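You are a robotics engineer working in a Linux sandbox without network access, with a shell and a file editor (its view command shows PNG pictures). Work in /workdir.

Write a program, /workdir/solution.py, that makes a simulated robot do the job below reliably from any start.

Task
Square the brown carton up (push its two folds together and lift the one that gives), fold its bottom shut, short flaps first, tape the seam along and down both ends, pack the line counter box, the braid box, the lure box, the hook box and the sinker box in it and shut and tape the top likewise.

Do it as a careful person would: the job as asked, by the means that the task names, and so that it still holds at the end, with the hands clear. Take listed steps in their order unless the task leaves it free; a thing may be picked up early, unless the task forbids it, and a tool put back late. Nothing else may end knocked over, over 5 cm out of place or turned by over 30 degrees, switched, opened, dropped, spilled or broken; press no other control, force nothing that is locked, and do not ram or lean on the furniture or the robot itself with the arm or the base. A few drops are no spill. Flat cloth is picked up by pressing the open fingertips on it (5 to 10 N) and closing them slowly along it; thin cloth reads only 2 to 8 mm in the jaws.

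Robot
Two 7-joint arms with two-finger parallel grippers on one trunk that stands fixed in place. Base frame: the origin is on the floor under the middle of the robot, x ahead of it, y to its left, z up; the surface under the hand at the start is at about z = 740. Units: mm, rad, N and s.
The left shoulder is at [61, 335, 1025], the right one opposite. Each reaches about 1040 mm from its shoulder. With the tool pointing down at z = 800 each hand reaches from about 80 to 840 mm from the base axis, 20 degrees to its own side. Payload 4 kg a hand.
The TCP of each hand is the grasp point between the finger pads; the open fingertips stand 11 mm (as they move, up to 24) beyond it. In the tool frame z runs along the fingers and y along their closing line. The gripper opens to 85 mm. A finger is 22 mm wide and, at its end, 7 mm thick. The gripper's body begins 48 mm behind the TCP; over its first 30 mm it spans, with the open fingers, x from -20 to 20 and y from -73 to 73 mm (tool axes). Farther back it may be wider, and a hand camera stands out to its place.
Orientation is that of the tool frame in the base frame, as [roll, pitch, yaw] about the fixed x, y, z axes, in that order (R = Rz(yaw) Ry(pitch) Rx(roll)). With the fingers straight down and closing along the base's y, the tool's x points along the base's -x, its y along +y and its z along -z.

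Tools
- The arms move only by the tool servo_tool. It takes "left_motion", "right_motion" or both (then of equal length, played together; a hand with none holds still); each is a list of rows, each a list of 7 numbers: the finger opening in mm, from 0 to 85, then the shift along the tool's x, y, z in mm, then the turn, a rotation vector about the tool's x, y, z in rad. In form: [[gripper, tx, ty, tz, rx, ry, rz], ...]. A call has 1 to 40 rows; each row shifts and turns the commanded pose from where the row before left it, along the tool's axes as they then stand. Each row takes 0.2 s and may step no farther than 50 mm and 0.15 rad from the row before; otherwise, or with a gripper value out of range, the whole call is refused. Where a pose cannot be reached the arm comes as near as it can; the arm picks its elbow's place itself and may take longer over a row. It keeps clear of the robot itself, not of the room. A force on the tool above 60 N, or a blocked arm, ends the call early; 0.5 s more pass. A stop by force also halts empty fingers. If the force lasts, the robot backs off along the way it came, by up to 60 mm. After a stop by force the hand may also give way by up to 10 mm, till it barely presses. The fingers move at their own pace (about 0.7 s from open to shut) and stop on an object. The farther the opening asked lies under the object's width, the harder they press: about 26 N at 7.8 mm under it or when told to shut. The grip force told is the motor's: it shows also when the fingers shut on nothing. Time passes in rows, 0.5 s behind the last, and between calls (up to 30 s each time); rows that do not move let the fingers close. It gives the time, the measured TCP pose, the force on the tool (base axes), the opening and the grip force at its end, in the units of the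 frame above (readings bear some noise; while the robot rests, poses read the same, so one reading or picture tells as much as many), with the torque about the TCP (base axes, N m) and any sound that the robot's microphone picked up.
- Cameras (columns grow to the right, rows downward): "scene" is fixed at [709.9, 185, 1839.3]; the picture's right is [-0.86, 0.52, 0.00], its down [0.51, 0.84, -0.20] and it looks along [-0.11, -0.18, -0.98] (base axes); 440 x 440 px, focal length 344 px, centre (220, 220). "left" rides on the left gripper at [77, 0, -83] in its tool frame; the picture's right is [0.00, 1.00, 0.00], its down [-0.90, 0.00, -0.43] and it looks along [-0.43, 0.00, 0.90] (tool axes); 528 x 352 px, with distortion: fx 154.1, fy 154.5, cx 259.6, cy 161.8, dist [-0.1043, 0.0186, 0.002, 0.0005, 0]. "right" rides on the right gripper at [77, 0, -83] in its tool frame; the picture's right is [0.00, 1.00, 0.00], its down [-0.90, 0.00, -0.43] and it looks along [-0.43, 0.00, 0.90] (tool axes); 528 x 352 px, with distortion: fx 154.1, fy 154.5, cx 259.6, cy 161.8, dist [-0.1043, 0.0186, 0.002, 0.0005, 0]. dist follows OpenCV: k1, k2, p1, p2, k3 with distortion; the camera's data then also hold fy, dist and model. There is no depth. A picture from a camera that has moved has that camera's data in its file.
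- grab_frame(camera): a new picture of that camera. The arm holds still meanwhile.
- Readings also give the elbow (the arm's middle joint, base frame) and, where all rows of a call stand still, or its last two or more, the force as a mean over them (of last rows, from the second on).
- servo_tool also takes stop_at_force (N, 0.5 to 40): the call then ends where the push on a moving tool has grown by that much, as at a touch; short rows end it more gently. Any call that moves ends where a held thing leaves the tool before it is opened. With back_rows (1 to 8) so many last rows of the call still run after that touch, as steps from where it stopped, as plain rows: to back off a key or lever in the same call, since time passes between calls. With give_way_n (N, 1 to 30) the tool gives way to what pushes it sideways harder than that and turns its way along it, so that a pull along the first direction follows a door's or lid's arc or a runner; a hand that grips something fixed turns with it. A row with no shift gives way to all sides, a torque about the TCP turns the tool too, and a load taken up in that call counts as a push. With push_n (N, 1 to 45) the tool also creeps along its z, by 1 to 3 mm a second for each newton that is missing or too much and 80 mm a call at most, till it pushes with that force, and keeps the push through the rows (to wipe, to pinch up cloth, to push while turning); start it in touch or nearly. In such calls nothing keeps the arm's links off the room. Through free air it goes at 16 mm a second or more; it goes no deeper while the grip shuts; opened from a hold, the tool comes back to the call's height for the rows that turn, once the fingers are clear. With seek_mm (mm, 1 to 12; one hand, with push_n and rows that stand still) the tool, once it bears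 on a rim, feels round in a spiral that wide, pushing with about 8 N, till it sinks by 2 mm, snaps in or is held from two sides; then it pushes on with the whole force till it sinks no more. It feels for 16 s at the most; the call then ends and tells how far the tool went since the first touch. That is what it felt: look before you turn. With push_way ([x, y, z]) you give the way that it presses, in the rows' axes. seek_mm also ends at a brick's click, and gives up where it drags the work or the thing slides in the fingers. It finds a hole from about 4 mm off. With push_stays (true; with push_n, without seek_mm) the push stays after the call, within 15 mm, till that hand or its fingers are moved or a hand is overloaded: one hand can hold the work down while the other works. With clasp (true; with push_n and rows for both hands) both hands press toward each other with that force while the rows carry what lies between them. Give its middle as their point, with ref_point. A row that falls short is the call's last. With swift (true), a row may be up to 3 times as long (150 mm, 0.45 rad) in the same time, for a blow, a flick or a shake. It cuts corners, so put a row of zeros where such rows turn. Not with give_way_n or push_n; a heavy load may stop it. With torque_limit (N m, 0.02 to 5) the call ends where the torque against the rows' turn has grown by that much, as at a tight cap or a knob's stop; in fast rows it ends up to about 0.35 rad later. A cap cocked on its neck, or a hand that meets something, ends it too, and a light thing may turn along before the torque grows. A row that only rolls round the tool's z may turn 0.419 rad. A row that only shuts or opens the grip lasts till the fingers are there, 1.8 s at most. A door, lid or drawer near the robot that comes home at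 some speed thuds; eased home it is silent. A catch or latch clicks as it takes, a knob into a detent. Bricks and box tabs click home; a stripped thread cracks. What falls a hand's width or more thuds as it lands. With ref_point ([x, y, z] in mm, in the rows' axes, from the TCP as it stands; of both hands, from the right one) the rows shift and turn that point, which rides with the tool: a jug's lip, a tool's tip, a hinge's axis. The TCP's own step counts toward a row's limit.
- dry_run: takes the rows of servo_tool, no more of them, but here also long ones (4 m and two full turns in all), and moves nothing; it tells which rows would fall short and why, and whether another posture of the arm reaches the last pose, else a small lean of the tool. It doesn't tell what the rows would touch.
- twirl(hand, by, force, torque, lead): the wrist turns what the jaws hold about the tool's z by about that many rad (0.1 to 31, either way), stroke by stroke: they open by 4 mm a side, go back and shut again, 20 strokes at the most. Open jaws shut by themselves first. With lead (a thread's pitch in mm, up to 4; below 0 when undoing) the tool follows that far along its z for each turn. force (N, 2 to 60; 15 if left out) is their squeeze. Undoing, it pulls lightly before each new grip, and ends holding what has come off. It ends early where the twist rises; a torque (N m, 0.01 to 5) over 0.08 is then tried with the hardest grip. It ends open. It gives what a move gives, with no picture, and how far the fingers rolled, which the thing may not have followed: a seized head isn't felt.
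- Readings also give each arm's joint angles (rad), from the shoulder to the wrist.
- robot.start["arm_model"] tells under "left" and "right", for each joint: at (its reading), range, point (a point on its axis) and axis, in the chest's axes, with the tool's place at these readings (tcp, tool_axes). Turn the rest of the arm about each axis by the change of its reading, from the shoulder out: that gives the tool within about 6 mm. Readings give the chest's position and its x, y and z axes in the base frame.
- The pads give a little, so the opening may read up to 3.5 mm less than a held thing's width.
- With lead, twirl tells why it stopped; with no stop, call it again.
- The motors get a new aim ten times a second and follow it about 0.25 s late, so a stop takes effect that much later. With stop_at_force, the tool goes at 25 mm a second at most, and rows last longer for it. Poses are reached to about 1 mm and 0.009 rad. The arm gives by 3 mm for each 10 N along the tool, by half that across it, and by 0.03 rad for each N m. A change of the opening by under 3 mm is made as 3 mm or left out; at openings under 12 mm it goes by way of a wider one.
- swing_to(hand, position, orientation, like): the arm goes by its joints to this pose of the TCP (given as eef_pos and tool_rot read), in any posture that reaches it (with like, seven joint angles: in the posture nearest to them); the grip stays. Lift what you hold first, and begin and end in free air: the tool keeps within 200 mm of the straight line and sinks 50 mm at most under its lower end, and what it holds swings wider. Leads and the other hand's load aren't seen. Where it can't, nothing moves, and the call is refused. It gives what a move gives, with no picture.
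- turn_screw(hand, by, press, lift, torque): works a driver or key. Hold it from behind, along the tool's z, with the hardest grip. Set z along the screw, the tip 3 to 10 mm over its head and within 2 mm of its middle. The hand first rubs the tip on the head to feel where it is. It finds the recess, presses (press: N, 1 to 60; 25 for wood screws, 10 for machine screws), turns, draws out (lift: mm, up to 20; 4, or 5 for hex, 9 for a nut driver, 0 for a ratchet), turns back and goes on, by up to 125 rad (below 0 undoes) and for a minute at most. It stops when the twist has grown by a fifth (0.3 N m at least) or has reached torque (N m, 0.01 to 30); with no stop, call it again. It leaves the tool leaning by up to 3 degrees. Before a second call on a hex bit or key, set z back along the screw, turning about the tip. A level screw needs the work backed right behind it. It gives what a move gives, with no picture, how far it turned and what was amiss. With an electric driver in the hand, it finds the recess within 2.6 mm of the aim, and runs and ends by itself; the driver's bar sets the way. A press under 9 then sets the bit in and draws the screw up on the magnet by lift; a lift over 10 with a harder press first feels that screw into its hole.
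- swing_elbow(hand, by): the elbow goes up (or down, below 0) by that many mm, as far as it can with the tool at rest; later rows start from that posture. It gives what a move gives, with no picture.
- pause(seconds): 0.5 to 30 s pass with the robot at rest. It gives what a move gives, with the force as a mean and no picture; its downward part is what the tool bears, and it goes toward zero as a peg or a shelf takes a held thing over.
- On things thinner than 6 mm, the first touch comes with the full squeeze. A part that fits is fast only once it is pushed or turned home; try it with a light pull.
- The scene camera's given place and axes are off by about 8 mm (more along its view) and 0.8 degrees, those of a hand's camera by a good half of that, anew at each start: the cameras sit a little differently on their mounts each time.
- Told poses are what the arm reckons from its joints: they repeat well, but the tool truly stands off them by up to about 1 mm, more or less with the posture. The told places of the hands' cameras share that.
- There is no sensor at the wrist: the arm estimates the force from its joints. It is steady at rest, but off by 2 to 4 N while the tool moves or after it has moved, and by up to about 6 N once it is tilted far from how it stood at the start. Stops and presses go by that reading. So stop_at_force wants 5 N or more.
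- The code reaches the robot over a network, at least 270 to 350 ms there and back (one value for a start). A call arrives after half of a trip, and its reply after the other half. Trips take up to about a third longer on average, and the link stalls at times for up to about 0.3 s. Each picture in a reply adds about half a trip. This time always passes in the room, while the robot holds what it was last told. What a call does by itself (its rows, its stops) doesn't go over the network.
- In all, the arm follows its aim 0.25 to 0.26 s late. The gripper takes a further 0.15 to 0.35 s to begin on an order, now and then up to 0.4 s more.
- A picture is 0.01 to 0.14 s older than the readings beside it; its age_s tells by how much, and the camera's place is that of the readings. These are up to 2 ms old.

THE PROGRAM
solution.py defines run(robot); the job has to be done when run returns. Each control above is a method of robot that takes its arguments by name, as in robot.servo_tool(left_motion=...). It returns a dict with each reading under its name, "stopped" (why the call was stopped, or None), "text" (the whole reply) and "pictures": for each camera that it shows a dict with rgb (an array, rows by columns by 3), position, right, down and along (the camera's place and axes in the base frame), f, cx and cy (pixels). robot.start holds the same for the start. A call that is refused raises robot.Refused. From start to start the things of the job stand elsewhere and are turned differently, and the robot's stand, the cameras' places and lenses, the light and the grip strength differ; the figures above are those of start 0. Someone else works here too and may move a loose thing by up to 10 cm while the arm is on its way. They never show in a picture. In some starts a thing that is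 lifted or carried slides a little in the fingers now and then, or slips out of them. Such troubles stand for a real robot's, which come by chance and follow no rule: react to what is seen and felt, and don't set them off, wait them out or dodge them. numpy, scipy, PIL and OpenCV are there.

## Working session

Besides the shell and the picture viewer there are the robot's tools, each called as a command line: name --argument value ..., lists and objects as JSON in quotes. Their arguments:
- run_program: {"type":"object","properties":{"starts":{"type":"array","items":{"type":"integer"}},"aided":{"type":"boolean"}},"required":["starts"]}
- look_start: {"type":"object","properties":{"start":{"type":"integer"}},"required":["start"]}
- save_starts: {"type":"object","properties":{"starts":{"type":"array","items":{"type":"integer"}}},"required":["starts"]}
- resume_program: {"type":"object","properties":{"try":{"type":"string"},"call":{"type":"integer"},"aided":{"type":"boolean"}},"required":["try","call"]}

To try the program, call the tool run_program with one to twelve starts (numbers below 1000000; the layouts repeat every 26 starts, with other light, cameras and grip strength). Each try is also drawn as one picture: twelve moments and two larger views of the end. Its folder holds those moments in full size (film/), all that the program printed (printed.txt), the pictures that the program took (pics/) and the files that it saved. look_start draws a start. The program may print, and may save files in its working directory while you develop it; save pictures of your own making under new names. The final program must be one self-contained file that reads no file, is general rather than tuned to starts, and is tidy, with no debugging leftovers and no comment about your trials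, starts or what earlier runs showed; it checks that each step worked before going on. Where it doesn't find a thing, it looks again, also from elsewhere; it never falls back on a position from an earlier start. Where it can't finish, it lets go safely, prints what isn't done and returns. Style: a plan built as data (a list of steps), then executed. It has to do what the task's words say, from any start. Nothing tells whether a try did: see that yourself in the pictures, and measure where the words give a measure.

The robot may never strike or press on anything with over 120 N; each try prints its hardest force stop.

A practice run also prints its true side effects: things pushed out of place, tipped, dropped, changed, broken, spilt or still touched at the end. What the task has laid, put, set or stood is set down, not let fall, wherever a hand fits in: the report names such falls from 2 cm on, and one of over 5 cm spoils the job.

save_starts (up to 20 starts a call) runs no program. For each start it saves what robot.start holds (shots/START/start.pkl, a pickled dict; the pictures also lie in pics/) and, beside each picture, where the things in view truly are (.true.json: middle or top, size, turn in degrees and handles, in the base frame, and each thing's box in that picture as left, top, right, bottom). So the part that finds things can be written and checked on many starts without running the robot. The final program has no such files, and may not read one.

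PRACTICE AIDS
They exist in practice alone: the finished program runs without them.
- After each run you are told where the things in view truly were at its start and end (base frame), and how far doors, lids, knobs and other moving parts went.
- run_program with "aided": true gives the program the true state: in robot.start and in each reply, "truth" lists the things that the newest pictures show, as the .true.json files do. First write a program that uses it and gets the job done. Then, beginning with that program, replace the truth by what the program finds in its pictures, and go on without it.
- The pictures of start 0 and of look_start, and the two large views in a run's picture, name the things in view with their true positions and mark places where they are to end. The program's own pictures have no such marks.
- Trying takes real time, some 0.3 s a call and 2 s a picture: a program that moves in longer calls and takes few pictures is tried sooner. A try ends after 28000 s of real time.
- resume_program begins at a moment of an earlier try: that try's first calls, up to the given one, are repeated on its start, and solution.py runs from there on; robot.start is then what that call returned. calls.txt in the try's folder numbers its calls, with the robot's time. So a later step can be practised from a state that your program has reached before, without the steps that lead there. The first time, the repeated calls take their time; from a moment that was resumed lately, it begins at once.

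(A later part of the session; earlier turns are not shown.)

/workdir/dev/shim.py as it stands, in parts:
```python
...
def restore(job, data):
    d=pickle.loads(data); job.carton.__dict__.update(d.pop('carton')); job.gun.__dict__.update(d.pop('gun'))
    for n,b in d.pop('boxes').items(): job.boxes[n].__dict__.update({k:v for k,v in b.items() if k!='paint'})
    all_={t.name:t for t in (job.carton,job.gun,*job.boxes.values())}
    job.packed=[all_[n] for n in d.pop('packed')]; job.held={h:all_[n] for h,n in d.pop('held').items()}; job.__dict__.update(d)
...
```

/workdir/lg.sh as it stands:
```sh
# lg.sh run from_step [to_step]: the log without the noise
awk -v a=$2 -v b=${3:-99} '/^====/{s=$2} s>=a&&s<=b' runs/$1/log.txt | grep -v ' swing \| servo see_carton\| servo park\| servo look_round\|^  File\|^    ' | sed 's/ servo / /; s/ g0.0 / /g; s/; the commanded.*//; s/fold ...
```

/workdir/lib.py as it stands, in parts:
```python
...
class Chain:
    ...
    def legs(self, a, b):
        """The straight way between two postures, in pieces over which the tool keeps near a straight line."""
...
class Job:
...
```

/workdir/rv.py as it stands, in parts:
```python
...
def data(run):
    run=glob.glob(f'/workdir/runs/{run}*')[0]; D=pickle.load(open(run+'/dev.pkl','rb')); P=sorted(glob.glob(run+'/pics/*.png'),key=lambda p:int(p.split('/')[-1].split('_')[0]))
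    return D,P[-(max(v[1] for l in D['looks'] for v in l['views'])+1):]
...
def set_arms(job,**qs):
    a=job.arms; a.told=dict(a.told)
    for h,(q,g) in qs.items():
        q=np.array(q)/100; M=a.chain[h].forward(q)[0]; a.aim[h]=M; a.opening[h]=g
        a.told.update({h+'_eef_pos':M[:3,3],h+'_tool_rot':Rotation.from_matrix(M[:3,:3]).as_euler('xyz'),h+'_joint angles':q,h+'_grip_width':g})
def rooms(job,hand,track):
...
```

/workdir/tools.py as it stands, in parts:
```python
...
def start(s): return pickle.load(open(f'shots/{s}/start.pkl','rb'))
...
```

```bash
cd /workdir && cat src/60*; python an.py 045
```

```text
# ---------------------------------------------------------------- squaring the carton up
# The flat carton's frame has its origin on the table under the near fold, and x points to the far fold.

def flat_frame(carton):
    return carton.place() @ pose((-185, 0, -Carton.BOARD))


def near_finger(C, x, z):
    return C @ hand_at(vec(x, 0, z), DOWN, (11, 0, 20))


def far_finger(C, x, z, lean=0):
    return C @ hand_at(vec(x, 0, z + max(lean, 0) / 5), turn(Y, lean) @ DOWN, (-11, 0, 20))


def cage(C, angle, depth=0, back=0):
    """The open right hand astride the upper near corner of the lying carton, whose walls meet at this angle."""
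    opening, lean = 55, 25
    R = frame(vec(sin(lean), 0, -cos(lean)), -Y)
    z = 8 + 150 * sin(angle) - opening * sin(lean) - depth
    if angle > 90 - lean:
        x = 150 - (4 + (z - 4) * cos(angle)) / sin(angle)
    else:
        x = 147 - 150 * cos(angle) + (4 + 150 * sin(angle) - z) * sin(lean) / cos(lean)
    return C @ hand_at(vec(x - back, 0, z), R, (0, -np.sign(R[0, 1]) * opening / 2, tip(opening)))


def room_to_square(job, C, others):
    """By how much the tightest of the needs of squaring is met, were the flat carton at C."""
    taken = [block(C, (-26, 400), (-33, 33), (-50, 200)), block(C, (0, 370), (-127, 127), (-50, 200))]
    left, right = (job.arms.chain[hand] for hand in HANDS)
    return min(distances(others, taken).min() - 6,
               left.spare_reach(far_finger(C, 380, 3, -6), far_finger(C, 263, 6, 14), far_finger(C, 246, 6, 22)) - 6,
               right.spare_reach(cage(C, 135), near_finger(C, 0, 160)) - 6,
               415 - left.spare_reach(C @ pose((126, 0, 79), turn(X, -90)) @ LEG_PINCH @ pose((0, 0, -60))),
               -apply(inverse(job.edge) @ C, [(0, 51, 0), (390, 51, 0)])[:, 1].max() - 15,
               -apply(inverse(job.leaflet) @ C, [(0, -127, 0), (370, -127, 0)])[:, 1].max() - 10)


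def slide_flat(job):
    """Slide the flat carton under two fingertips until both folds are free and in reach."""
    arms = job.arms
    shoves = sorted(itertools.product(range(-180, 91, 10), range(-100, 181, 10), range(-20, 46, 5)),
                    key=lambda shove: np.hypot(*shove[:2]) + 2.5 * abs(shove[2]))
    for _ in range(TRIES):
        C, others = flat_frame(job.carton), outline(job.things(job.carton), 9)
        if room_to_square(job, C, others) > -3:
            return
        best = -np.inf, C
        for x, y, turned in shoves:
            goal = C @ upright(185 + x, y, 0, turned) @ pose((-185, 0, 0))
            room = room_to_square(job, goal, others)
            if room > best[0] + 0.5 and all(distances(others, [block(between(C, goal, share), (0, 370), (-127, 127),
                                                                     (-50, 200))]).min() > 0 for share in (0.25, 0.5, 0.75)):
                best = room, goal
            if best[0] > 4:
                break
        if best[0] < room_to_square(job, C, others) + 3:
            return
        stations = [between(C, best[1], share) for share in np.linspace(0, 1, 7)]
        ways = {}
        for hand, x in (('left', 280), ('right', 50)):
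            toward = unit((arms.chain[hand].shoulder - apply(C, (x, 0, 0)))[:2] @ C[:2, :2])

            def press(lean):
                R = frame(-vec(*toward * sin(lean), cos(lean)), X)
                return [station @ hand_on(vec(x, 0, 5.5), Z, R) for station in stations]

            ways[hand] = press(job.least_lean(hand, press, (12, 20, 28, 36, 44), 15))
            arms.opening[hand] = 0
            arms.travel(hand, [raised(ways[hand][0], 70)] + ways[hand])
        job.see_carton()
        if apart(flat_frame(job.carton), C)[0] < 12:
            arms.move(**{hand: raised(way[0], 15) for hand, way in ways.items()})
            arms.move(**{hand: way[0] for hand, way in ways.items()}, speed=20, rest=1)
            arms.go(**ways, speed=40, spin=10, rest=1)
            arms.move(**{hand: raised(arms.aim[hand], 80) for hand in HANDS})
            job.carton.put(best[1] @ pose((185, 0, Carton.BOARD)))
        job.see_carton(hands=HANDS)


def pop_open(job, harder):
    """Push the two folds together and lift the near one, which gives."""
    arms, carton = job.arms, job.carton
    arms.opening.update(left=50, right=50)
    for _ in range(TRIES):
        C = flat_frame(carton)
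        lean = job.least_lean('left', lambda lean: [far_finger(C, 380, 3, lean), far_finger(C, 380, 60, lean)], (0, -3, -6, -9), 5)
        arms.travel('left', [far_finger(C, 380, 60, lean), far_finger(C, 378, 3, lean), far_finger(C, 246, 6, 22)],
                    others=[near_finger(C, 24, 140)])
        arms.travel('right', [near_finger(C, -6, 90), near_finger(C, -6, 3), near_finger(C, 24, 140), cage(C, 135)],
                    others=[far_finger(C, 275, 6, 16)])
        job.see_carton()
        if max(apart(flat_frame(carton), C)) < 10:
            break
        slide_flat(job)
    C = flat_frame(carton)

    def squeeze(far, near, z, **how):
        arms.move(left=far_finger(C, far, z, lean), right=near_finger(C, near, z), **how)

    squeeze(378, -6, 45)
    squeeze(378, -6, 3, speed=50)
    squeeze(366, 10, 3, speed=20)
    squeeze(366, 12, 23, speed=20)
    squeeze(354 - harder, 24 + harder, 23, speed=10, rest=2)
    arms.move(left=far_finger(C, 354 - harder, 6, lean), right=near_finger(C, 24, 78), speed=30, rest=3)
    push = (arms.force('left') - arms.force('right')) @ C[:3, 0] / 2
    carton.put(C @ pose((175, 0, Carton.BOARD)))
    carton.state[6] = 35
    if push > 19:
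        squeeze(366, 10, 3, speed=20)
        squeeze(378, -6, 3, speed=20)
    elif job.sight_carton(job.take(), {6: (3, 47)}) and carton.angle > 20:
        angles = (45, 55, 65, 78, 60, 45, 35)
        arms.move(left=[far_finger(C, 244 + 150 * cos(a), 6, max(lean, a - 62)) for a in angles],
                  right=[near_finger(C, 24, 150 * sin(a) - 8) for a in angles], speed=40, rest=2)
        arms.move(left=far_finger(C, 381, 6, lean), right=near_finger(C, 8, 60), speed=40)
    arms.move(left=raised(arms.aim['left'], 55), right=near_finger(C, -6, 160))
    carton.put(C @ pose((190, 0, Carton.BOARD)))


def overbend(job):
    """Push the walls well past the square and keep them there, so that they spring back to the square."""
    arms, carton = job.arms, job.carton
    C, first = flat_frame(carton), min(carton.angle, 88)
    lean = job.least_lean('left', lambda lean: [far_finger(C, 378, 6, lean)], (0, -3, -6, -9), 5)
    angles = np.linspace(first, 90, 8)
    drawn = 150 * (cos(first) - cos(angles))
    behind = [far_finger(C, 372 - shift, 6, max(lean, a - 68)) for a, shift in zip(angles, drawn)]
    astride = [cage(C, a, -1, shift) for a, shift in zip(angles, drawn)]
    arms.opening.update(left=50, right=55)
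    if apart(arms.aim['left'], behind[0])[0] > 30:
        arms.travel('left', [behind[0] @ pose((8, 0, -90))] + behind)
    arms.travel('right', [cage(C, first, -60, 15)] + astride + [cage(C, 135, 0, drawn[-1])])
    arms.move(left=behind[0] @ pose((4, 0, 0)), right=cage(C, first, -3, 10), speed=100)
    arms.move(left=behind, right=astride, speed=40, rest=1)
    arms.move(right=cage(C, 90, 6, drawn[-1]), speed=15, rest=1)
    C = C @ pose((1.5 - drawn[-1], 0, 0))
    arms.move(left=[far_finger(C, 390, 6, 20), far_finger(C, 470, 30, 0), far_finger(C, 500, 200, -20)])
    arms.move(right=[cage(C, *step) for step in ((95, 5), (100, 4), (110, 2), (120, 1), (137, 1))], speed=30)
    arms.wait(30)
    arms.move(right=[cage(C, a, -4) for a in (120, 110, 100, 90)] + [cage(C, 90, -10, 10), cage(C, 90, -80, 20)], speed=50)
    carton.put(C @ pose((185, 0, Carton.BOARD)))
    carton.state[6] = 88


def square_up(job):
    for attempt in range(2 * TRIES):
        if job.carton.angle < 12:
            pop_open(job, min(2 * attempt, 6))
            job.see_carton({6: (2, 50)})
        else:
            overbend(job)
            job.see_carton({6: (30, 98)}, HANDS)
        if job.carton.angle > 85:
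            return
    raise Trouble('the carton does not stay square')


LEG_PINCH = pose((0, -77, 103), frame(vec(-sin(30), 0, -cos(30)), -X))


def stand_up(job):
    """Pinch the upper long flap of the bottom and stand the carton on its top flaps."""
    arms, carton = job.arms, job.carton
    W = job.best_spot(ON_LEGS, [('left', [raised(LEG_PINCH, 20)]), *closing_works(), *clasping_works(0)], 20)
    for _ in range(2 * TRIES):
        K = carton.middle()
        if not carton.lying and max(apart(K, W)) < 20:
            return
        carried = [pose((*between(K, W, share)[:2, 3], height), between(K, W, share)[:3, :3]) @ LEG_PINCH
                   for share, height in ((0, 890), (0.25, 925), (0.5, 935), (0.75, 920), (1, 890))]
        arms.opening['left'] = 50
        arms.travel('left', [K @ LEG_PINCH @ pose((0, 0, -70)), K @ LEG_PINCH, *carried, W @ LEG_PINCH])
        job.see_carton()
        if apart(carton.middle(), K)[0] > 10:
            continue
        arms.move(left=carton.middle() @ LEG_PINCH, rest=1)
        arms.grip(left=0)
        if arms.width('left') > 1:
            job.pick('left', carton)
            try:
                arms.move(left=carried, speed=80, spin=22, rest=1)
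                arms.go(left=raised(W, 2) @ LEG_PINCH, speed=25, rest=2, guard=12)
            except Lost:
                pass
            middle = arms.pose('left') @ inverse(LEG_PINCH)
            carton.lying = middle[2, 2] < 0.7
            rests = upright(*middle[:2, 3], TABLE + Carton.BOARD if carton.lying else ON_LEGS, yaw_of(middle))
            job.let_go('left', 40, rests @ pose(-75 * carton.lying * X))
        arms.opening['left'] = 40
        arms.move(left=arms.aim['left'] @ pose((0, 0, -60)), rest=1)
        job.see_carton({6: (78, 100)}, HANDS)
    raise Trouble('the carton does not stand in its place')
## 045_start11 FAILED step 4 Trouble('the carton is not to be seen')
  secs 0:43 1:55 2:26 3:116 4:12 refused {}
3| 87 184s overbend R 554 4 902 F 0 -2 -2 g55.2 STOP 20 row 5 (right hand): the held thing left the tool;
4| SEE carton #14 FAIL 2s a0.12  559 12 49 | 93 0 0 0 0 err [  9.5  -0.6 -11. ] | 26 0 0 0 0 tilt 0 BAD
4| SEE carton #15 FAIL 3s a0.12  559 12 49 | 93 0 0 0 0 err [  9.5  -0.5 -11. ] | 26 0 0 0 0 tilt 0 BAD
4| SEE carton #16 FAIL 2s a0.13  559 12 49 | 93 0 0 0 0 err [  9.5  -0.5 -11. ] | 26 0 0 0 0 tilt 0 BAD
## 045_start2 done 18
  secs 0:41 1:53 2:23 3:109 4:43 5:53 6:102 7:132 8:56 9:79 10:150 11:53 12:54 13:44 14:60 15:93 16:127 17:0 18:12 refused {9: 2}
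3| 87 177s overbend R 552 -3 892 F -1 -0 -1 g55.2 STOP 20 row 12 (right hand): the held thing left the tool
3| SEE carton #13  2s a0.53  538 -19 44 | 90 0 0 0 0 err [ 7.1  1.2  0. ] | -3 0 0 0 0 tilt 0 BAD
6| 158 372s fold_long_flaps L 642 81 956 F -0 -0 2 STOP 30 row 29 (left hand): the held thing left the tool;
8| SEE carton #34  1s a0.48  627 78 91 | 88 76 86 78 84 err [-0.5  0.6 -0.4] | 0 -14 -5 -12 -6 tilt 0 BAD
9| SEE inside #43 line counter box False 53 9 at -49 -22 -25 -0 err [-0.3  0.7  0.3 -0.2  0. ]
9| SEE inside #46 line counter box False 32 0 at -46 -45 -26 -1 err [-0.2  4.7  0.7 -1.2  0. ]
10| SEE inside #60 braid box False 30 1 at 49 -44 -27 3 err [ 2.1  5.4  0.4  3.6  0. ]
10| SEE inside #63 braid box False 30 1 at 48 -47 -26 4 err [ 1.8  3.2  0.4  3.6  0. ]
11| SEE inside #71 lure box False 16 0 at -37 25 -30 -0 err [ 0.6 -4.2  1.  -1.6  0. ]
12| SEE inside #79 hook box False 58 0 at 56 19 -32 -0 err [-1.9 -0.2  1.1  1.5  0. ]
13| SEE inside #87 sinker box False 41 0 at -3 24 -3 -0 err [-6.3 -1.7  2.6 -1.5  3. ]
## 045_start21 FAILED step 0 Trouble('the right arm finds no way to [ 357. -242.  977.]')
  secs 0:98 refused {}
0| SEE line counter box #6 FAIL 3s a18 -9 [625.6 -82.8  56.3] err [  63.   145.7    0.    48.3    0. ]
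0| SEE line counter box #7 FAIL 3s a19 -10 [625.6 -82.8  56.3] err [  63.   145.7    0.    48.3    0. ]
0| SEE line counter box #8 FAIL 3s a16 -9 [625.6 -82.8  56.3] err [  63.   145.7    0.    48.3    0. ]
## 045_start5 done 18
  secs 0:57 1:54 2:20 3:107 4:50 5:53 6:102 7:127 8:57 9:72 10:78 11:50 12:54 13:43 14:56 15:108 16:122 17:0 18:14 refused {}
8| SEE carton #34  0s a0.51  617 121 103 | 88 73 84 80 84 err [ 0.   0.3  0.1] | 0 -17 -6 -10 -6 tilt 0 BAD
9| SEE inside #43 line counter box False 59 0 at -48 -22 -25 -0 err [-0.9  2.3  0.4  0.2  0. ]
9| SEE inside #46 line counter box False 26 2 at -48 -46 -25 -0 err [-1.6  5.2  0.8  0.2  0. ]
10| SEE inside #54 braid box False 17 4 at 47 -17 -27 -0 err [-3.9  0.3  1.   0.6  0. ]
10| SEE inside #57 braid box False 35 1 at 48 -50 -26 0 err [-3.2  2.9  1.3  0.6  0. ]
11| SEE lure box #60  0s a54 71 [455.3 -58.6  48.3] err [-5.1  0.4  0.   0.3  0. ]
11| SEE inside #65 lure box False 42 0 at -38 24 -30 0 err [-5.5 -1.1  0.8 -1.5  3. ]
12| SEE inside #73 hook box False 18 0 at 59 23 -32 0 err [-2.7 -3.3  1.1  1.   0. ]
13| SEE inside #81 sinker box False 23 0 at -1 24 -3 0 err [-0.3 -2.7  2.3 -1.8  3. ]
14| 458 951s fold_short_flaps L 600 224 912 F 0 3 1 R 644 40 910 F 0 -3 2 STOP 26 row 11 (right hand): the held thing left the tool
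```

```bash
cd /workdir && bash lg.sh runs/045_start11 3 4 | cut -c1-170; echo; bash lg.sh runs/045_start2 3 3 | cut -c1-170 | tail -22; echo; bash lg.sh runs/045_start21 0 | cut -c1-170
```

```text
awk: fatal: cannot open file `runs/runs/045_start11/log.txt' for reading: No such file or directory
awk: fatal: cannot open file `runs/runs/045_start2/log.txt' for reading: No such file or directory
awk: fatal: cannot open file `runs/runs/045_start21/log.txt' for reading: No such file or directory
```

View /workdir/runs/045_start11/film.png

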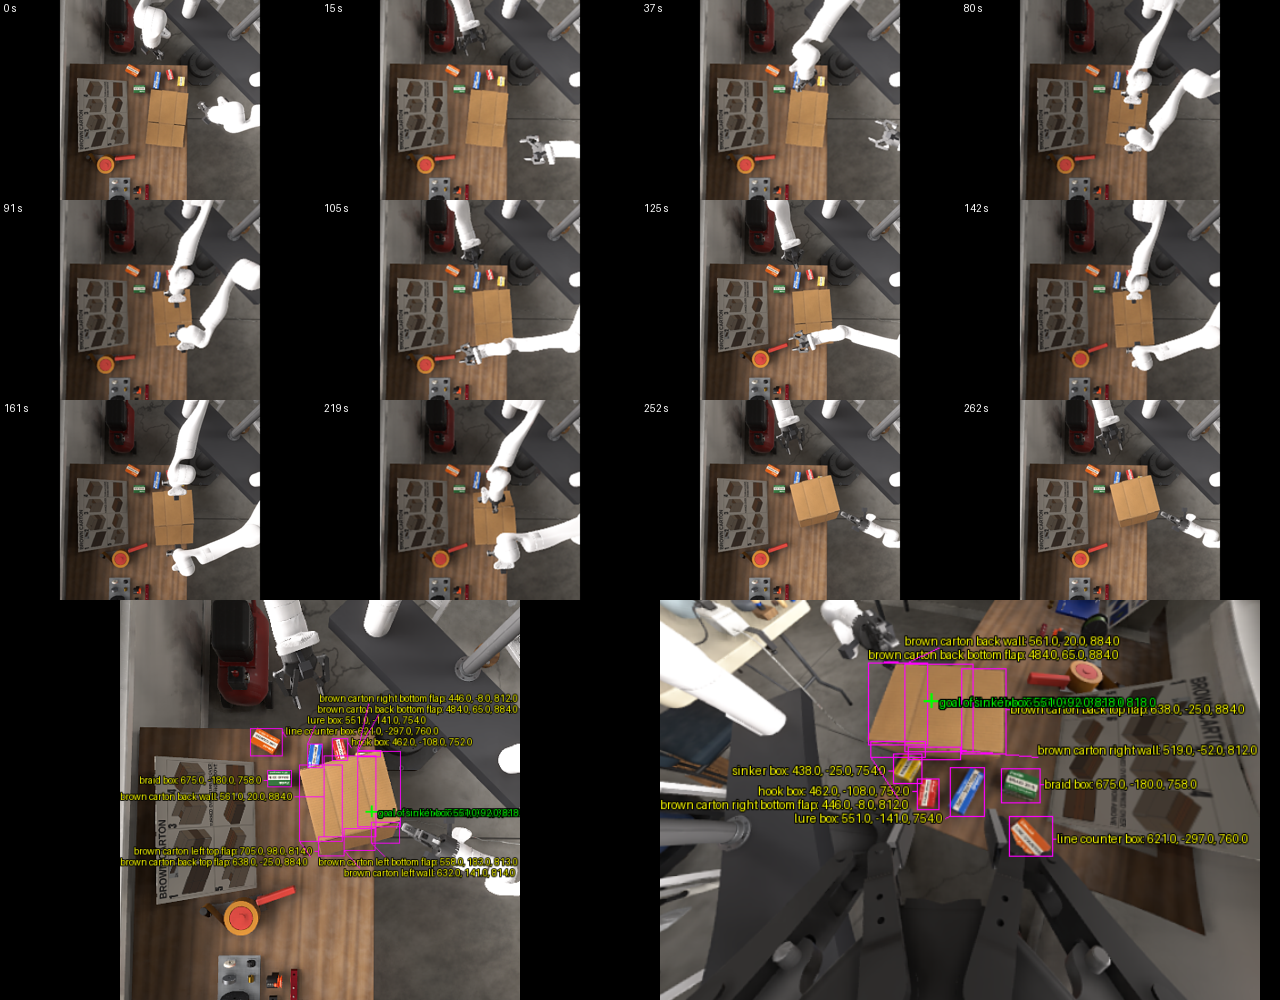

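```bash
cd /workdir && bash lg.sh 045_start11 3 4 | cut -c1-170; echo; bash lg.sh 045_start2 3 3 | cut -c1-170 | tail -16; echo; bash lg.sh 045_start21 0 | cut -c1-170; cat dev/shim.py | head -120
```

```text
==== 3 square the carton up
58 130s pop_open L 780 267 820 F 1 -0 1 g50.5 
60 132s pop_open R 516 -42 850 F 1 -2 -4 g50.0 
  SEE carton #10  0s a0.63  647 111 50 | 2 0 0 0 0 err [-0.6  0.3 -0.1] | 0 0 0 0 0 tilt 0 
64 136s pop_open L 778 266 805 F 0 0 1 g50.5 R 516 -43 806 F 5 1 -4 g50.0 
65 138s pop_open L 778 266 763 F 0 -0 2 g50.5 R 516 -43 763 F 3 -2 -2 g50.0 
66 140s pop_open L 774 264 766 F 5 5 0 g50.5 R 523 -35 762 F -4 -8 -1 g50.0 
67 142s pop_open L 774 265 784 F 7 8 -2 g50.5 R 523 -33 779 F -5 -8 -4 g50.0 
68 144s pop_open L 772 267 788 F 15 18 1 g50.5 R 526 -32 777 F -14 -18 -2 g50.0 
69 148s pop_open L 768 259 768 F 10 12 0 g50.5 R 532 -25 838 F -6 -10 3 g50.5 
  SEE carton #11  1s a0.58  643 109 50 | 33 0 0 0 0 err [-0.1  0.4 -0.2] | -1 0 0 0 0 tilt 1 
73 157s pop_open L 771 257 766 F -1 -0 0 g50.5 R 535 -20 837 F 0 -2 -3 g50.0 
74 159s pop_open L 780 267 766 F -1 -0 0 g50.5 R 525 -32 820 F 3 -1 -2 g50.0 
75 161s pop_open L 779 267 820 F -0 1 -2 g50.5 R 516 -43 920 F 2 -2 -4 g50.0 
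  SEE carton #12  1s a0.64  644 107 49 | 25 0 0 0 0 err [-0.9  0.5 -0.2] | 0 0 0 0 0 tilt 0 
80 166s overbend L 775 259 856 F -1 0 0 g50.5 
82 169s overbend R 519 -37 878 F 2 -2 -2 g55.2 
83 171s overbend L 775 261 766 F -0 0 0 g50.5 R 540 -14 820 F -0 -1 -2 g55.2 
84 177s overbend L 689 161 764 F 2 6 -1 g50.5 R 540 -12 906 F -0 -2 -2 g56.0 
85 179s overbend R 541 -12 902 F 0 -2 2 g56.0 
86 182s overbend L 763 247 962 F -0 0 0 g50.5 
87 184s overbend R 554 4 902 F 0 -2 -2 g55.2 STOP 20 stopped in row 5 (right hand): the held thing left the tool;
88 188s overbend R 598 54 859 F 0 -4 4 g55.2 
89 219s pause overbend L 764 247 961 F 1 -1 -0 g50.5 R 598 54 858 F 1 -3 3 g55.2 
90 225s overbend R 529 -27 984 F 0 -0 -3 g55.2 
  SEE carton #13  2s a0.57  559 12 49 | 93 0 0 0 0 err [-0.3  1.3 -0.4] | 0 0 0 0 0 tilt 0 
==== 4 stand the carton bottom up
  SEE carton #14 FAIL 2s a0.12  559 12 49 | 93 0 0 0 0 err [  9.5  -0.6 -11. ] | 26 0 0 0 0 tilt 0 BAD
  SEE carton #15 FAIL 3s a0.12  559 12 49 | 93 0 0 0 0 err [  9.5  -0.5 -11. ] | 26 0 0 0 0 tilt 0 BAD
  SEE carton #16 FAIL 2s a0.13  559 12 49 | 93 0 0 0 0 err [  9.5  -0.5 -11. ] | 26 0 0 0 0 tilt 0 BAD
Traceback (most recent call last):
<run_path>.Trouble: the carton is not to be seen


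  SEE carton #11  1s a0.59  623 68 45 | 33 0 0 0 0 err [ 0.2  1.3 -0.1] | -1 0 0 0 0 tilt 2 
73 149s pop_open L 764 204 766 F -2 -1 0 g50.7 R 503 -51 837 F 1 -1 -0 g49.6 
74 150s pop_open L 774 214 766 F -2 -1 0 g50.4 R 492 -62 819 F 1 1 1 g49.6 
75 153s pop_open L 774 214 821 F -1 -0 0 g50.4 R 482 -70 918 F 0 0 -0 g49.6 
  SEE carton #12  1s a0.63  624 67 44 | 25 0 0 0 0 err [-0.5  1.4 -0.1] | 0 0 0 0 0 tilt 0 
80 157s overbend L 768 206 857 F -1 0 -1 g50.4 
82 161s overbend R 487 -66 877 F 0 -1 -1 g55.7 
83 163s overbend L 769 207 766 F -1 -0 0 g50.4 R 510 -44 821 F 1 -1 -1 g55.7 
84 169s overbend L 675 116 765 F 4 3 0 g50.4 R 511 -43 906 F -1 -2 -1 g56.8 
85 170s overbend R 510 -42 902 F -2 -3 4 g56.8 
86 173s overbend L 757 195 963 F 0 1 -1 g50.4 
87 177s overbend R 552 -3 892 F -1 -0 -1 g55.2 STOP 20 stopped in row 12 (right hand): the held thing left the tool
88 180s overbend R 574 18 858 F -1 -1 5 g55.7 
89 211s pause overbend L 757 196 963 F 0 0 -1 g50.4 R 574 18 858 F -0 -1 5 g55.7 
90 216s overbend R 498 -56 986 F 0 -0 -2 g55.2 
  SEE carton #13  2s a0.53  538 -19 44 | 90 0 0 0 0 err [ 7.1  1.2  0. ] | -3 0 0 0 0 tilt 0 BAD

==== 0 look round
  SEE line counter box #6 FAIL 3s a18 -9 [625.6 -82.8  56.3] err [  63.   145.7    0.    48.3    0. ]
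31 73s see L 497 213 977 F 2 1 -1 g85.0 
33 76s see R 497 -378 977 F 0 0 1 g85.0 
  SEE line counter box #7 FAIL 3s a19 -10 [625.6 -82.8  56.3] err [  63.   145.7    0.    48.3    0. ]
38 82s see L 425 147 976 F 2 -0 -0 g85.0 
40 84s see R 424 -312 977 F 1 0 -1 g85.0 
  SEE line counter box #8 FAIL 3s a16 -9 [625.6 -82.8  56.3] err [  63.   145.7    0.    48.3    0. ]
45 92s see L 356 77 976 F 4 1 -0 g85.0 
47 95s see R 425 -313 1107 F 0 -1 0 g85.0 
49 98s see R 425 -313 1236 F -0 -0 -1 g85.0 
Traceback (most recent call last):
<run_path>.Trouble: the right arm finds no way to [ 357. -242.  977.]


# ================= dev shim
import pickle, base64, time, traceback
np.set_printoptions(precision=1, suppress=True, linewidth=200, sign=' ')
FIRST, LAST, STATE, OVERRIDE = 0, 99, None, False
class Dev: log=None; truth={}; calls=0; pics=0; looks=[]; step=-1; states={}; t=0; worst={}
def LOG(*a): print(*a, file=Dev.log, flush=True)
def I(v): return ' '.join('%.0f' % x for x in np.ravel(v))
class Proxy:
    def __init__(s, r):
        s._r=r; s.Refused=r.Refused; s.start=dict(r.start)
        if 'left_eef_pos' not in s.start: s.start=dict(r.pause(seconds=0.5)); Dev.calls+=1
        for k in START0: s.start.setdefault(k, START0[k])
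    def __getattr__(s, n):
        f=getattr(s._r, n)
        def g(**k):
            Dev.calls+=1
            try: r=f(**k)
            except s.Refused as e:
                Dev.calls-=1; LOG(Dev.calls, n, 'REFUSED', str(e)[:60], I(k.get('position',[])), I(100*np.array(k.get('like',[])))); raise
            if n=='grab_frame':
                r['pictures'][k['camera']]['number']=Dev.pics; Dev.pics+=1
                Dev.truth.update({t['name'].replace('brown carton ',''): t for t in r.get('truth', [])})
            elif n=='dry_run':
                if 'would fall short: row' in r['text']: LOG(Dev.calls,'dry', re.search(r'would fall short: (.{0,70})', r['text']).group(1))
            else:
                Dev.t=r['time_s']; hs=[h for h in HANDS if h+'_motion' in k or k.get('hand')==h] or HANDS
                fr=traceback.extract_stack(); who=[x for x in fr if x.name not in ('g','go','move','grip','travel','glide','swing','wait','stand_by','roll','squeeze')][-1]
                x=[l for l in r['text'].split('\n') if 'heard' in l or 'out of reach' in l]
                LOG(Dev.calls, '%.0fs'%r['time_s'], n[:5], who.name, *['%s %s F %s g%.1f'%(h[0].upper(), I(r[h+'_eef_pos']), I(r[h+'_force']), r[h+'_grip_width'])+(' q[%s]'%I(100*np.array(r[h+'_joint angles']))) for h in hs], ('STOP %d '%len(k.get(hs[0]+'_motion',[]))+r['stopped'][:60]) if r['stopped'] else '', *[l[:110] for l in x])
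            return r
        return g
def model_points(al):
    a = np.radians(al); w = vec(-np.cos(a), 0, np.sin(a)); o = vec(np.sin(a), 0, np.cos(a)); P = {}
    for nm, c, h in (('front', vec(110, 0, -2), 51), ('back', vec(110, 0, 2) + 150 * w, 51), ('right', 75 * w - 2 * o, 47), ('left', vec(220, 0, 0) + 75 * w + 2 * o, 47)):
        P[nm + ' bottom flap'] = c + h * Y; P[nm + ' top flap'] = c - h * Y
    P['right wall'] = vec(0, 0, 0); P['back wall'] = 150 * w; P['left wall'] = 150 * w + 220 * X
    return P, w
def true_carton(c):
    t=Dev.truth; al=[t[k]['now'] if k!='back wall' else 180-t[k]['now'] for k in t if k.endswith('wall')]
    al=al[0] if al else getattr(Dev,'al',90); Dev.al=al
    P,w=model_points(al); ks=[k for k in P if k in t]
    if len(ks)<3: return None
    A,B=np.array([P[k] for k in ks]),np.array([t[k]['pivot'] for k in ks])
    u,sv,vt=np.linalg.svd((B-B.mean(0)).T@(A-A.mean(0))); R=u@np.diag([1,1,np.linalg.det(u@vt)])@vt
    if sv[1]<500: return None
    F=pose(B.mean(0)-R@A.mean(0),R); s=c.state.copy()
    if c.lying:
        M=F@pose((35,0,0)); s[[0,1,3,6]]=M[0,3],M[1,3],yaw_of(M),al
        return s, np.degrees(np.arccos(min(1,R[2,2])))
    K=F@pose(P['left wall']/2); x=K[:3,0]*np.sign(K[:3,0]@c.place()[:3,0]); W=upright(*K[:3,3],np.degrees(np.arctan2(x[1],x[0])))
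    d=W[:3,:3].T@R@w; d*=np.sign(d[1]); s[:7]=*W[:3,3],yaw_of(W),0,0,np.degrees(np.arctan2(d[1],d[0]))
    for k in ks:
        if k.endswith('flap'):
            p=apply(inverse(W),t[k]['pivot']); side=(0 if p[0]>0 else 2) if abs(p[0])>90 else (1 if p[1]>0 else 3)
            s[(7 if p[2]>0 else 11)+side]=t[k]['now']
    return s, np.degrees(np.arccos(min(1,abs(R[2,1]))))
def snapshot(job): return pickle.dumps({k:(v.__dict__ if isinstance(v,Thing) else {n:b.__dict__ for n,b in v.items()} if k=='boxes' else [b.name for b in v] if k=='packed' else {h:b.name for h,b in v.items()} if k=='held' else v) for k,v in job.__dict__.items() if k not in ('robot','arms')})
def restore(job, data):
    d=pickle.loads(data); job.carton.__dict__.update(d.pop('carton')); job.gun.__dict__.update(d.pop('gun'))
    for n,b in d.pop('boxes').items(): job.boxes[n].__dict__.update({k:v for k,v in b.items() if k!='paint'})
    all_={t.name:t for t in (job.carton,job.gun,*job.boxes.values())}
    job.packed=[all_[n] for n in d.pop('packed')]; job.held={h:all_[n] for h,n in d.pop('held').items()}; job.__dict__.update(d)
_take,_sc,_sight,_glimpse,_inside=Job.take,Job.sight_carton,Job.sight,Job.glimpse,see_inside
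def take(job,*cameras):
    Dev.truth={}; n=Dev.pics; V=_take(job,*cameras); arms=job.arms.body('left')+job.arms.body('right')
    for i,v in enumerate(V): v.meta=(v.camera,n+i,arms)
    Dev.looks.append(dict(kind='take',step=Dev.step,views=[v.meta for v in V],job=snapshot(job),truth=dict(Dev.truth))); Dev.last=V
    return V
def sight_carton(job,views,unknown):
    c=job.carton; rec=Dev.looks[-1]; rec.update(kind='carton',unknown=unknown); t0=time.process_time(); ok=_sc(job,views,unknown); t=true_carton(c)
    msg='  SEE carton #%d %s %.0fs a%.2f  %s | %s'%(len(Dev.looks)-1,'' if ok else 'FAIL',time.process_time()-t0,agreement(c,views)[0],I(c.state[[0,1,3]]),I(c.state[6:11]))
    if t:
        rec['true']=t[0]; e=c.state-t[0]; e[:2]=e[:2]@turn(Z,c.state[3])[:2,:2]; big=max(np.abs(e[:2]).max()/5,abs(e[3])/2.5,abs(e[6])/5,np.abs(e[7:11]).max()/9)
        msg+=' err %s | %s tilt %.0f %s'%(e[[0,1,3]],I(e[6:11]),t[1],'BAD' if big>1 else '')
        if OVERRIDE and (big>1 or not ok): c.state[:]=t[0]; ok=True; print('bad carton look',len(Dev.looks)-1,'step',Dev.step)
    LOG(msg); return ok
def thing_error(b):
    t=Dev.truth.get(b.name)
    if not t or not isinstance(b,Box): return None
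    M=b.place(); return np.r_[(M[:3,3]-t['centre'])@M[:3,:3],(yaw_of(M)-t['yaw']+90)%180-90,t.get('tilt',0)]
def sight(job,thing,views):
    Dev.looks[-1].update(kind='thing',name=thing.name); t0=time.process_time(); ok=_sight(job,thing,views); e=thing_error(thing)
    LOG('  SEE %s #%d %s %.0fs a%s %s'%(thing.name,len(Dev.looks)-1,'' if ok else 'FAIL',time.process_time()-t0,I(100*np.array(agreement(thing,views,job.things(thing,*job.packed)))),thing.state[[0,1,3]]),'' if e is None else 'err %s'%e)
    if OVERRIDE and e is not None and (not ok or np.abs(e[[0,1,3]]).max()>5):
        t=Dev.truth[thing.name]; thing.put(upright(*t['centre'],t['yaw'])); ok=True; print('bad box look',len(Dev.looks)-1)
    return ok
def glimpse(job,hand):
    r=_glimpse(job,hand); th=job.held[hand]; Dev.looks[-1].update(kind='held',hand=hand); t=Dev.truth.get(th.name)
    LOG('  SEE held #%d'%(len(Dev.looks)-1),th.name,r,I(100*np.array(agreement(th,Dev.last))),t and apply(inverse(job.arms.pose(hand)@job.grasp[hand]),t['centre']))
    return r
def see_inside(job,box,hand):
    r=_inside(job,box,hand); Dev.looks[-1].update(kind='inside',name=box.name); e=thing_error(box)
    LOG('  SEE inside #%d'%(len(Dev.looks)-1),box.name,r,I(100*np.array(agreement(box,Dev.last,job.carton.blocks()))),'at',I(apply(inverse(job.carton.middle()),box.place()[:3,3])),'%.0f'%((box.state[3]-job.carton.state[3]+90)%180-90),'err',e)
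    return r
Job.take,Job.sight_carton,Job.sight,Job.glimpse=take,sight_carton,sight,glimpse
def after_step(job):
    if Dev.step==0:
        Dev.truth={k:v for l in Dev.looks for k,v in l['truth'].items()}; t=true_carton(job.carton)
        LOG('  mounts',*[np.round(m,1) for m in job.mounts.values()]); LOG('  gun',job.gun.state[[0,1,3]])
        if t: LOG('  flat err',(job.carton.state-t[0])[[0,1,3]],*[(b.name[:2],None if thing_error(b) is None else thing_error(b)[[0,1,3]]) for b in job.boxes.values()])
def extra(job): pass
def run(robot):
    Dev.log=open('log.txt','w'); job=Job(Proxy(robot)); Dev.job=job
    if STATE:
        st=pickle.loads(base64.b64decode(STATE)); restore(job,st['job']); job.arms.opening=st['opening']; job.arms.aim=st['aim']; job.arms.load=st['load']; job.first_glimpse=getattr(job,'first_glimpse',{}); Dev.calls+=st['calls']
        job.arms.chain={h:Chain(st['model'],h) for h in HANDS}; model=st['model']
    else: model={k:job.robot.start[k] for k in START0}
    try:
        for Dev.step,(name,step,*details) in list(enumerate(PLAN))[FIRST:LAST+1]:
            LOG('==== %d %s'%(Dev.step,name)); step(job,*details); after_step(job)
            Dev.states[Dev.step+1]=dict(job=snapshot(job),opening=dict(job.arms.opening),aim=dict(job.arms.aim),load=dict(job.arms.load),calls=Dev.calls,model=model)
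        extra(job); print('done',Dev.step)
    except Exception as e:
        print('FAILED step',Dev.step,repr(e)[:200]); LOG(traceback.format_exc())
    pickle.dump(dict(looks=Dev.looks,states=Dev.states),open('dev.pkl','wb'))
```

```bash
cd /workdir && cat lg.sh; awk '/==== 3/,0' runs/045_start11/log.txt | tail -32 | cut -c1-200; cat runs/045_start11/calls.txt | sed -n 90,104p | cut -c1-200
```

```text
# lg.sh run from_step [to_step]: the log without the noise
awk -v a=$2 -v b=${3:-99} '/^====/{s=$2} s>=a&&s<=b' runs/$1/log.txt | grep -v ' swing \| servo see_carton\| servo park\| servo look_round\|^  File\|^    ' | sed 's/ servo / /; s/ g0.0 / /g; s/; the commanded.*//; s/fold_short_flaps\|fold_long_flaps/fold/' | ( [ -n "$Q" ] && cat || sed 's/ q\[[^]]*\]//g' ) | cut -c1-${W:-170}
75 161s servo pop_open L 779 267 820 F -0 1 -2 g50.5 q[-7 135 -116 50 -194 -154 188] R 516 -43 920 F 2 -2 -4 g50.0 q[44 66 -20 135 14 114 20] 
  SEE carton #12  1s a0.64  644 107 49 | 25 0 0 0 0 err [-0.9  0.5 -0.2] | 0 0 0 0 0 tilt 0 
80 166s servo overbend L 775 259 856 F -1 0 0 g50.5 q[-2 133 -118 37 -196 -164 197] 
82 169s servo overbend R 519 -37 878 F 2 -2 -2 g55.2 q[47 52 -0 189 -45 36 -80] 
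83 171s servo overbend L 775 261 766 F -0 0 0 g50.5 q[-7 143 -116 50 -194 -149 189] R 540 -14 820 F -0 -1 -2 g55.2 q[47 68 -5 183 -48 25 -77] 
84 177s servo overbend L 689 161 764 F 2 6 -1 g50.5 q[-8 150 -133 50 -218 -164 187] R 540 -12 906 F -0 -2 -2 g56.0 q[56 52 8 175 -42 49 -88] 
85 179s servo overbend R 541 -12 902 F 0 -2 2 g56.0 q[56 53 8 176 -42 47 -87] 
86 182s servo overbend L 763 247 962 F -0 0 0 g50.5 q[-1 111 -110 66 -186 -162 173] 
87 184s servo overbend R 554 4 902 F 0 -2 -2 g55.2 q[58 56 9 169 -42 50 -90] STOP 20 stopped in row 5 (right hand): the held thing left the tool;
88 188s servo overbend R 598 54 859 F 0 -4 4 g55.2 q[63 75 11 149 -42 52 -95] 
89 219s pause overbend L 764 247 961 F 1 -1 -0 g50.5 q[-0 111 -110 66 -186 -162 173] R 598 54 858 F 1 -3 3 g55.2 q[63 75 11 149 -41 52 -95] 
90 225s servo overbend R 529 -27 984 F 0 -0 -3 g55.2 q[60 38 15 169 -34 69 -96] 
91 230s swing see_carton L 897 411 1237 F 0 -2 -0 g50.5 q[-68 86 -116 122 -112 -34 176] 
92 235s swing see_carton L 475 357 1036 F 0 1 -1 g50.5 q[-133 55 -108 179 -35 103 167] 
95 240s servo see_carton R 475 -237 1036 F -1 -1 -4 g55.2 q[-116 42 -112 195 -51 81 161] 
  SEE carton #13  2s a0.57  559 12 49 | 93 0 0 0 0 err [-0.3  1.3 -0.4] | 0 0 0 0 0 tilt 0 
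==== 4 stand the carton bottom up
99 252s swing stand_up L 511 206 895 F 2 1 -1 g50.5 q[-95 132 -72 197 204 -91 133] 
  SEE carton #14 FAIL 2s a0.12  559 12 49 | 93 0 0 0 0 err [  9.5  -0.6 -11. ] | 26 0 0 0 0 tilt 0 BAD
  SEE carton #15 FAIL 3s a0.12  559 12 49 | 93 0 0 0 0 err [  9.5  -0.5 -11. ] | 26 0 0 0 0 tilt 0 BAD
  SEE carton #16 FAIL 2s a0.13  559 12 49 | 93 0 0 0 0 err [  9.5  -0.5 -11. ] | 26 0 0 0 0 tilt 0 BAD
Traceback (most recent call last):
  File "solution.py", line 2080, in run
    LOG('==== %d %s'%(Dev.step,name)); step(job,*details); after_step(job)
                                       ~~~~^^^^^^^^^^^^^^
  File "solution.py", line 1280, in stand_up
    job.see_carton()
    ~~~~~~~~~~~~~~^^
  File "solution.py", line 963, in see_carton
    raise Trouble('the carton is not to be seen')
<run_path>.Trouble: the carton is not to be seen

90 224.8 s servo_tool
91 229.8 s swing_to
92 234.9 s swing_to
93 235.3 s dry_run
94 235.8 s dry_run
95 239.6 s servo_tool
96 240.0 s grab_frame
97 240.5 s grab_frame
98 241.1 s grab_frame
99 251.6 s swing_to
100 252.0 s dry_run
101 252.3 s grab_frame
102 252.8 s grab_frame
103 253.4 s grab_frame
104 256.4 s grab_frame
```

```bash
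cd /workdir && cat rv.py; ls runs/045_start11 runs/045_start11/film; ls runs/045_start11/pics | tail -24 | tr '\n' ' '
```

```text
# replay of looks: job,views=load(run,k)
import sys,pickle,glob,json,cv2,numpy as np,types,functools
import lib,tools
from lib import *
np.set_printoptions(precision=1,suppress=True,linewidth=200)
_s=open('/workdir/dev/shim.py').read(); exec(_s[_s.index('def restore'):_s.index('_take,_sc')])
@functools.lru_cache(99)
def data(run):
    run=glob.glob(f'/workdir/runs/{run}*')[0]; D=pickle.load(open(run+'/dev.pkl','rb')); P=sorted(glob.glob(run+'/pics/*.png'),key=lambda p:int(p.split('/')[-1].split('_')[0]))
    return D,P[-(max(v[1] for l in D['looks'] for v in l['views'])+1):]
def load(run,k):
    D,P=data(run); l=D['looks'][k]; job=Job(types.SimpleNamespace(start=tools.start(4))); restore(job,l['job'])
    V=[]
    for cam,i,arms in l['views']:
        assert cam in P[i]; V.append(View(cam,tools.loadpic(P[i]),job.mounts,arms)); V[-1].path=P[i]
    return job,V,l
def draw(v,things,others=(),k=2):
    im=cv2.resize(cv2.imread(v.path),None,fx=k,fy=k,interpolation=cv2.INTER_CUBIC)
    for t in things:
        for p in v.pixels(along(wires(t),*v.edge_spots(t,others,3))): cv2.circle(im,tuple(int(x) for x in (p+0.5)*k),1,(255,255,0),-1)
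    return im
def sheet(ims,cols=2,crop=None):
    if crop: ims=[im[crop[1]:crop[3],crop[0]:crop[2]] for im in ims]
    h,w=max(i.shape[0] for i in ims),max(i.shape[1] for i in ims); ims=[np.pad(i,((0,h-i.shape[0]),(0,w-i.shape[1]),(0,0))) for i in ims]; ims+=[ims[0]*0]*(-len(ims)%cols)
    cv2.imwrite('/workdir/v.png',np.vstack([np.hstack(ims[i:i+cols]) for i in range(0,len(ims),cols)]))
def set_arms(job,**qs):
    a=job.arms; a.told=dict(a.told)
    for h,(q,g) in qs.items():
        q=np.array(q)/100; M=a.chain[h].forward(q)[0]; a.aim[h]=M; a.opening[h]=g
        a.told.update({h+'_eef_pos':M[:3,3],h+'_tool_rot':Rotation.from_matrix(M[:3,:3]).as_euler('xyz'),h+'_joint angles':q,h+'_grip_width':g})
def rooms(job,hand,track):
    a=job.arms; o=HANDS[1-HANDS.index(hand)]; out={}
    groups=dict(room=job.room()[:2],leaflet=job.room()[2:3],wall=job.room()[3:],things=job.things(),other=a.body(o))
    for q in track:
        M,J,_=a.chain[hand].forward(q); parts=dict(arm=(np.array([*np.linspace(J[2],J[3],4),*np.linspace(J[3],J[5],7)]),48),hand=(apply(M,hand_points(a.opening[hand])),0))
        if a.load[hand]: parts['load']=(apply(M,outline(a.load[hand],4)),0)
        v=min((distances(p,b).min()-r,n,g) for n,(p,r) in parts.items() for g,b in groups.items())
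        print('%s %.0f %s-%s'%(M[:3,3].round(),*v),end='; ')
    print()
runs/045_start11:
calls.txt
dev.pkl
film
film.png
log.txt
pics
printed.txt
solution.py

runs/045_start11/film:
00_0s.png
01_15s.png
02_37s.png
03_80s.png
04_91s.png
05_105s.png
06_125s.png
07_142s.png
08_161s.png
09_219s.png
10_252s.png
11_262s.png
117_scene.json 117_scene.png 118_left.json 118_left.png 119_right.json 119_right.png 122_scene.json 122_scene.png 123_left.json 123_left.png 124_right.json 124_right.png 125_scene.json 125_scene.png 126_left.json 126_left.png 127_right.json 127_right.png 128_scene.json 128_scene.png 129_left.json 129_left.png 130_right.json 130_right.png 
```

```bash
cd /workdir && cat > z.py <<'E'
from rv import *
D,P=data('045_start11'); st=D['states'][4]
job=Job(types.SimpleNamespace(start={**tools.start(11),**st['model']})); restore(job,st['job'])
a=np.array([-133,55,-108,179,-35,103,167]); b=np.array([-95,132,-72,197,204,-91,133])
set_arms(job,left=(a,50),right=([-116,42,-112,195,-51,81,161],55))
rooms(job,'left',np.linspace(a,b,21)/100)
print(len(job.arms.chain['left'].legs(a/100,b/100)), job.arms.chain['left'].low, job.arms.chain['left'].high)
E
python z.py
```

```text
[ 476.  356. 1036.] 126 arm-room; [ 487.  386. 1002.] 134 arm-room; [500. 415. 972.] 143 arm-room; [514. 441. 946.] 153 arm-room; [529. 465. 924.] 153 hand-room; [545. 485. 905.] 132 hand-room; [563. 500. 890.] 116 hand-room; [581. 510. 879.] 103 hand-room; [600. 513. 870.] 93 hand-room; [617. 510. 863.] 85 hand-room; [633. 501. 859.] 81 hand-room; [647. 484. 857.] 78 hand-room; [656. 462. 856.] 77 hand-room; [661. 435. 857.] 77 hand-room; [660. 403. 859.] 76 hand-room; [653. 368. 862.] 76 hand-room; [638. 332. 867.] 78 hand-room; [616. 296. 872.] 40 hand-things; [587. 261. 879.] 3 hand-things; [552.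 230. 887.] 12 hand-things; [510. 204. 895.] 26 hand-things; 
2 [-3.1 -2.2 -3.1  0.  -3.1 -2.  -3.1] [3.1 2.2 3.1 2.5 3.1 2.  3.1]
```

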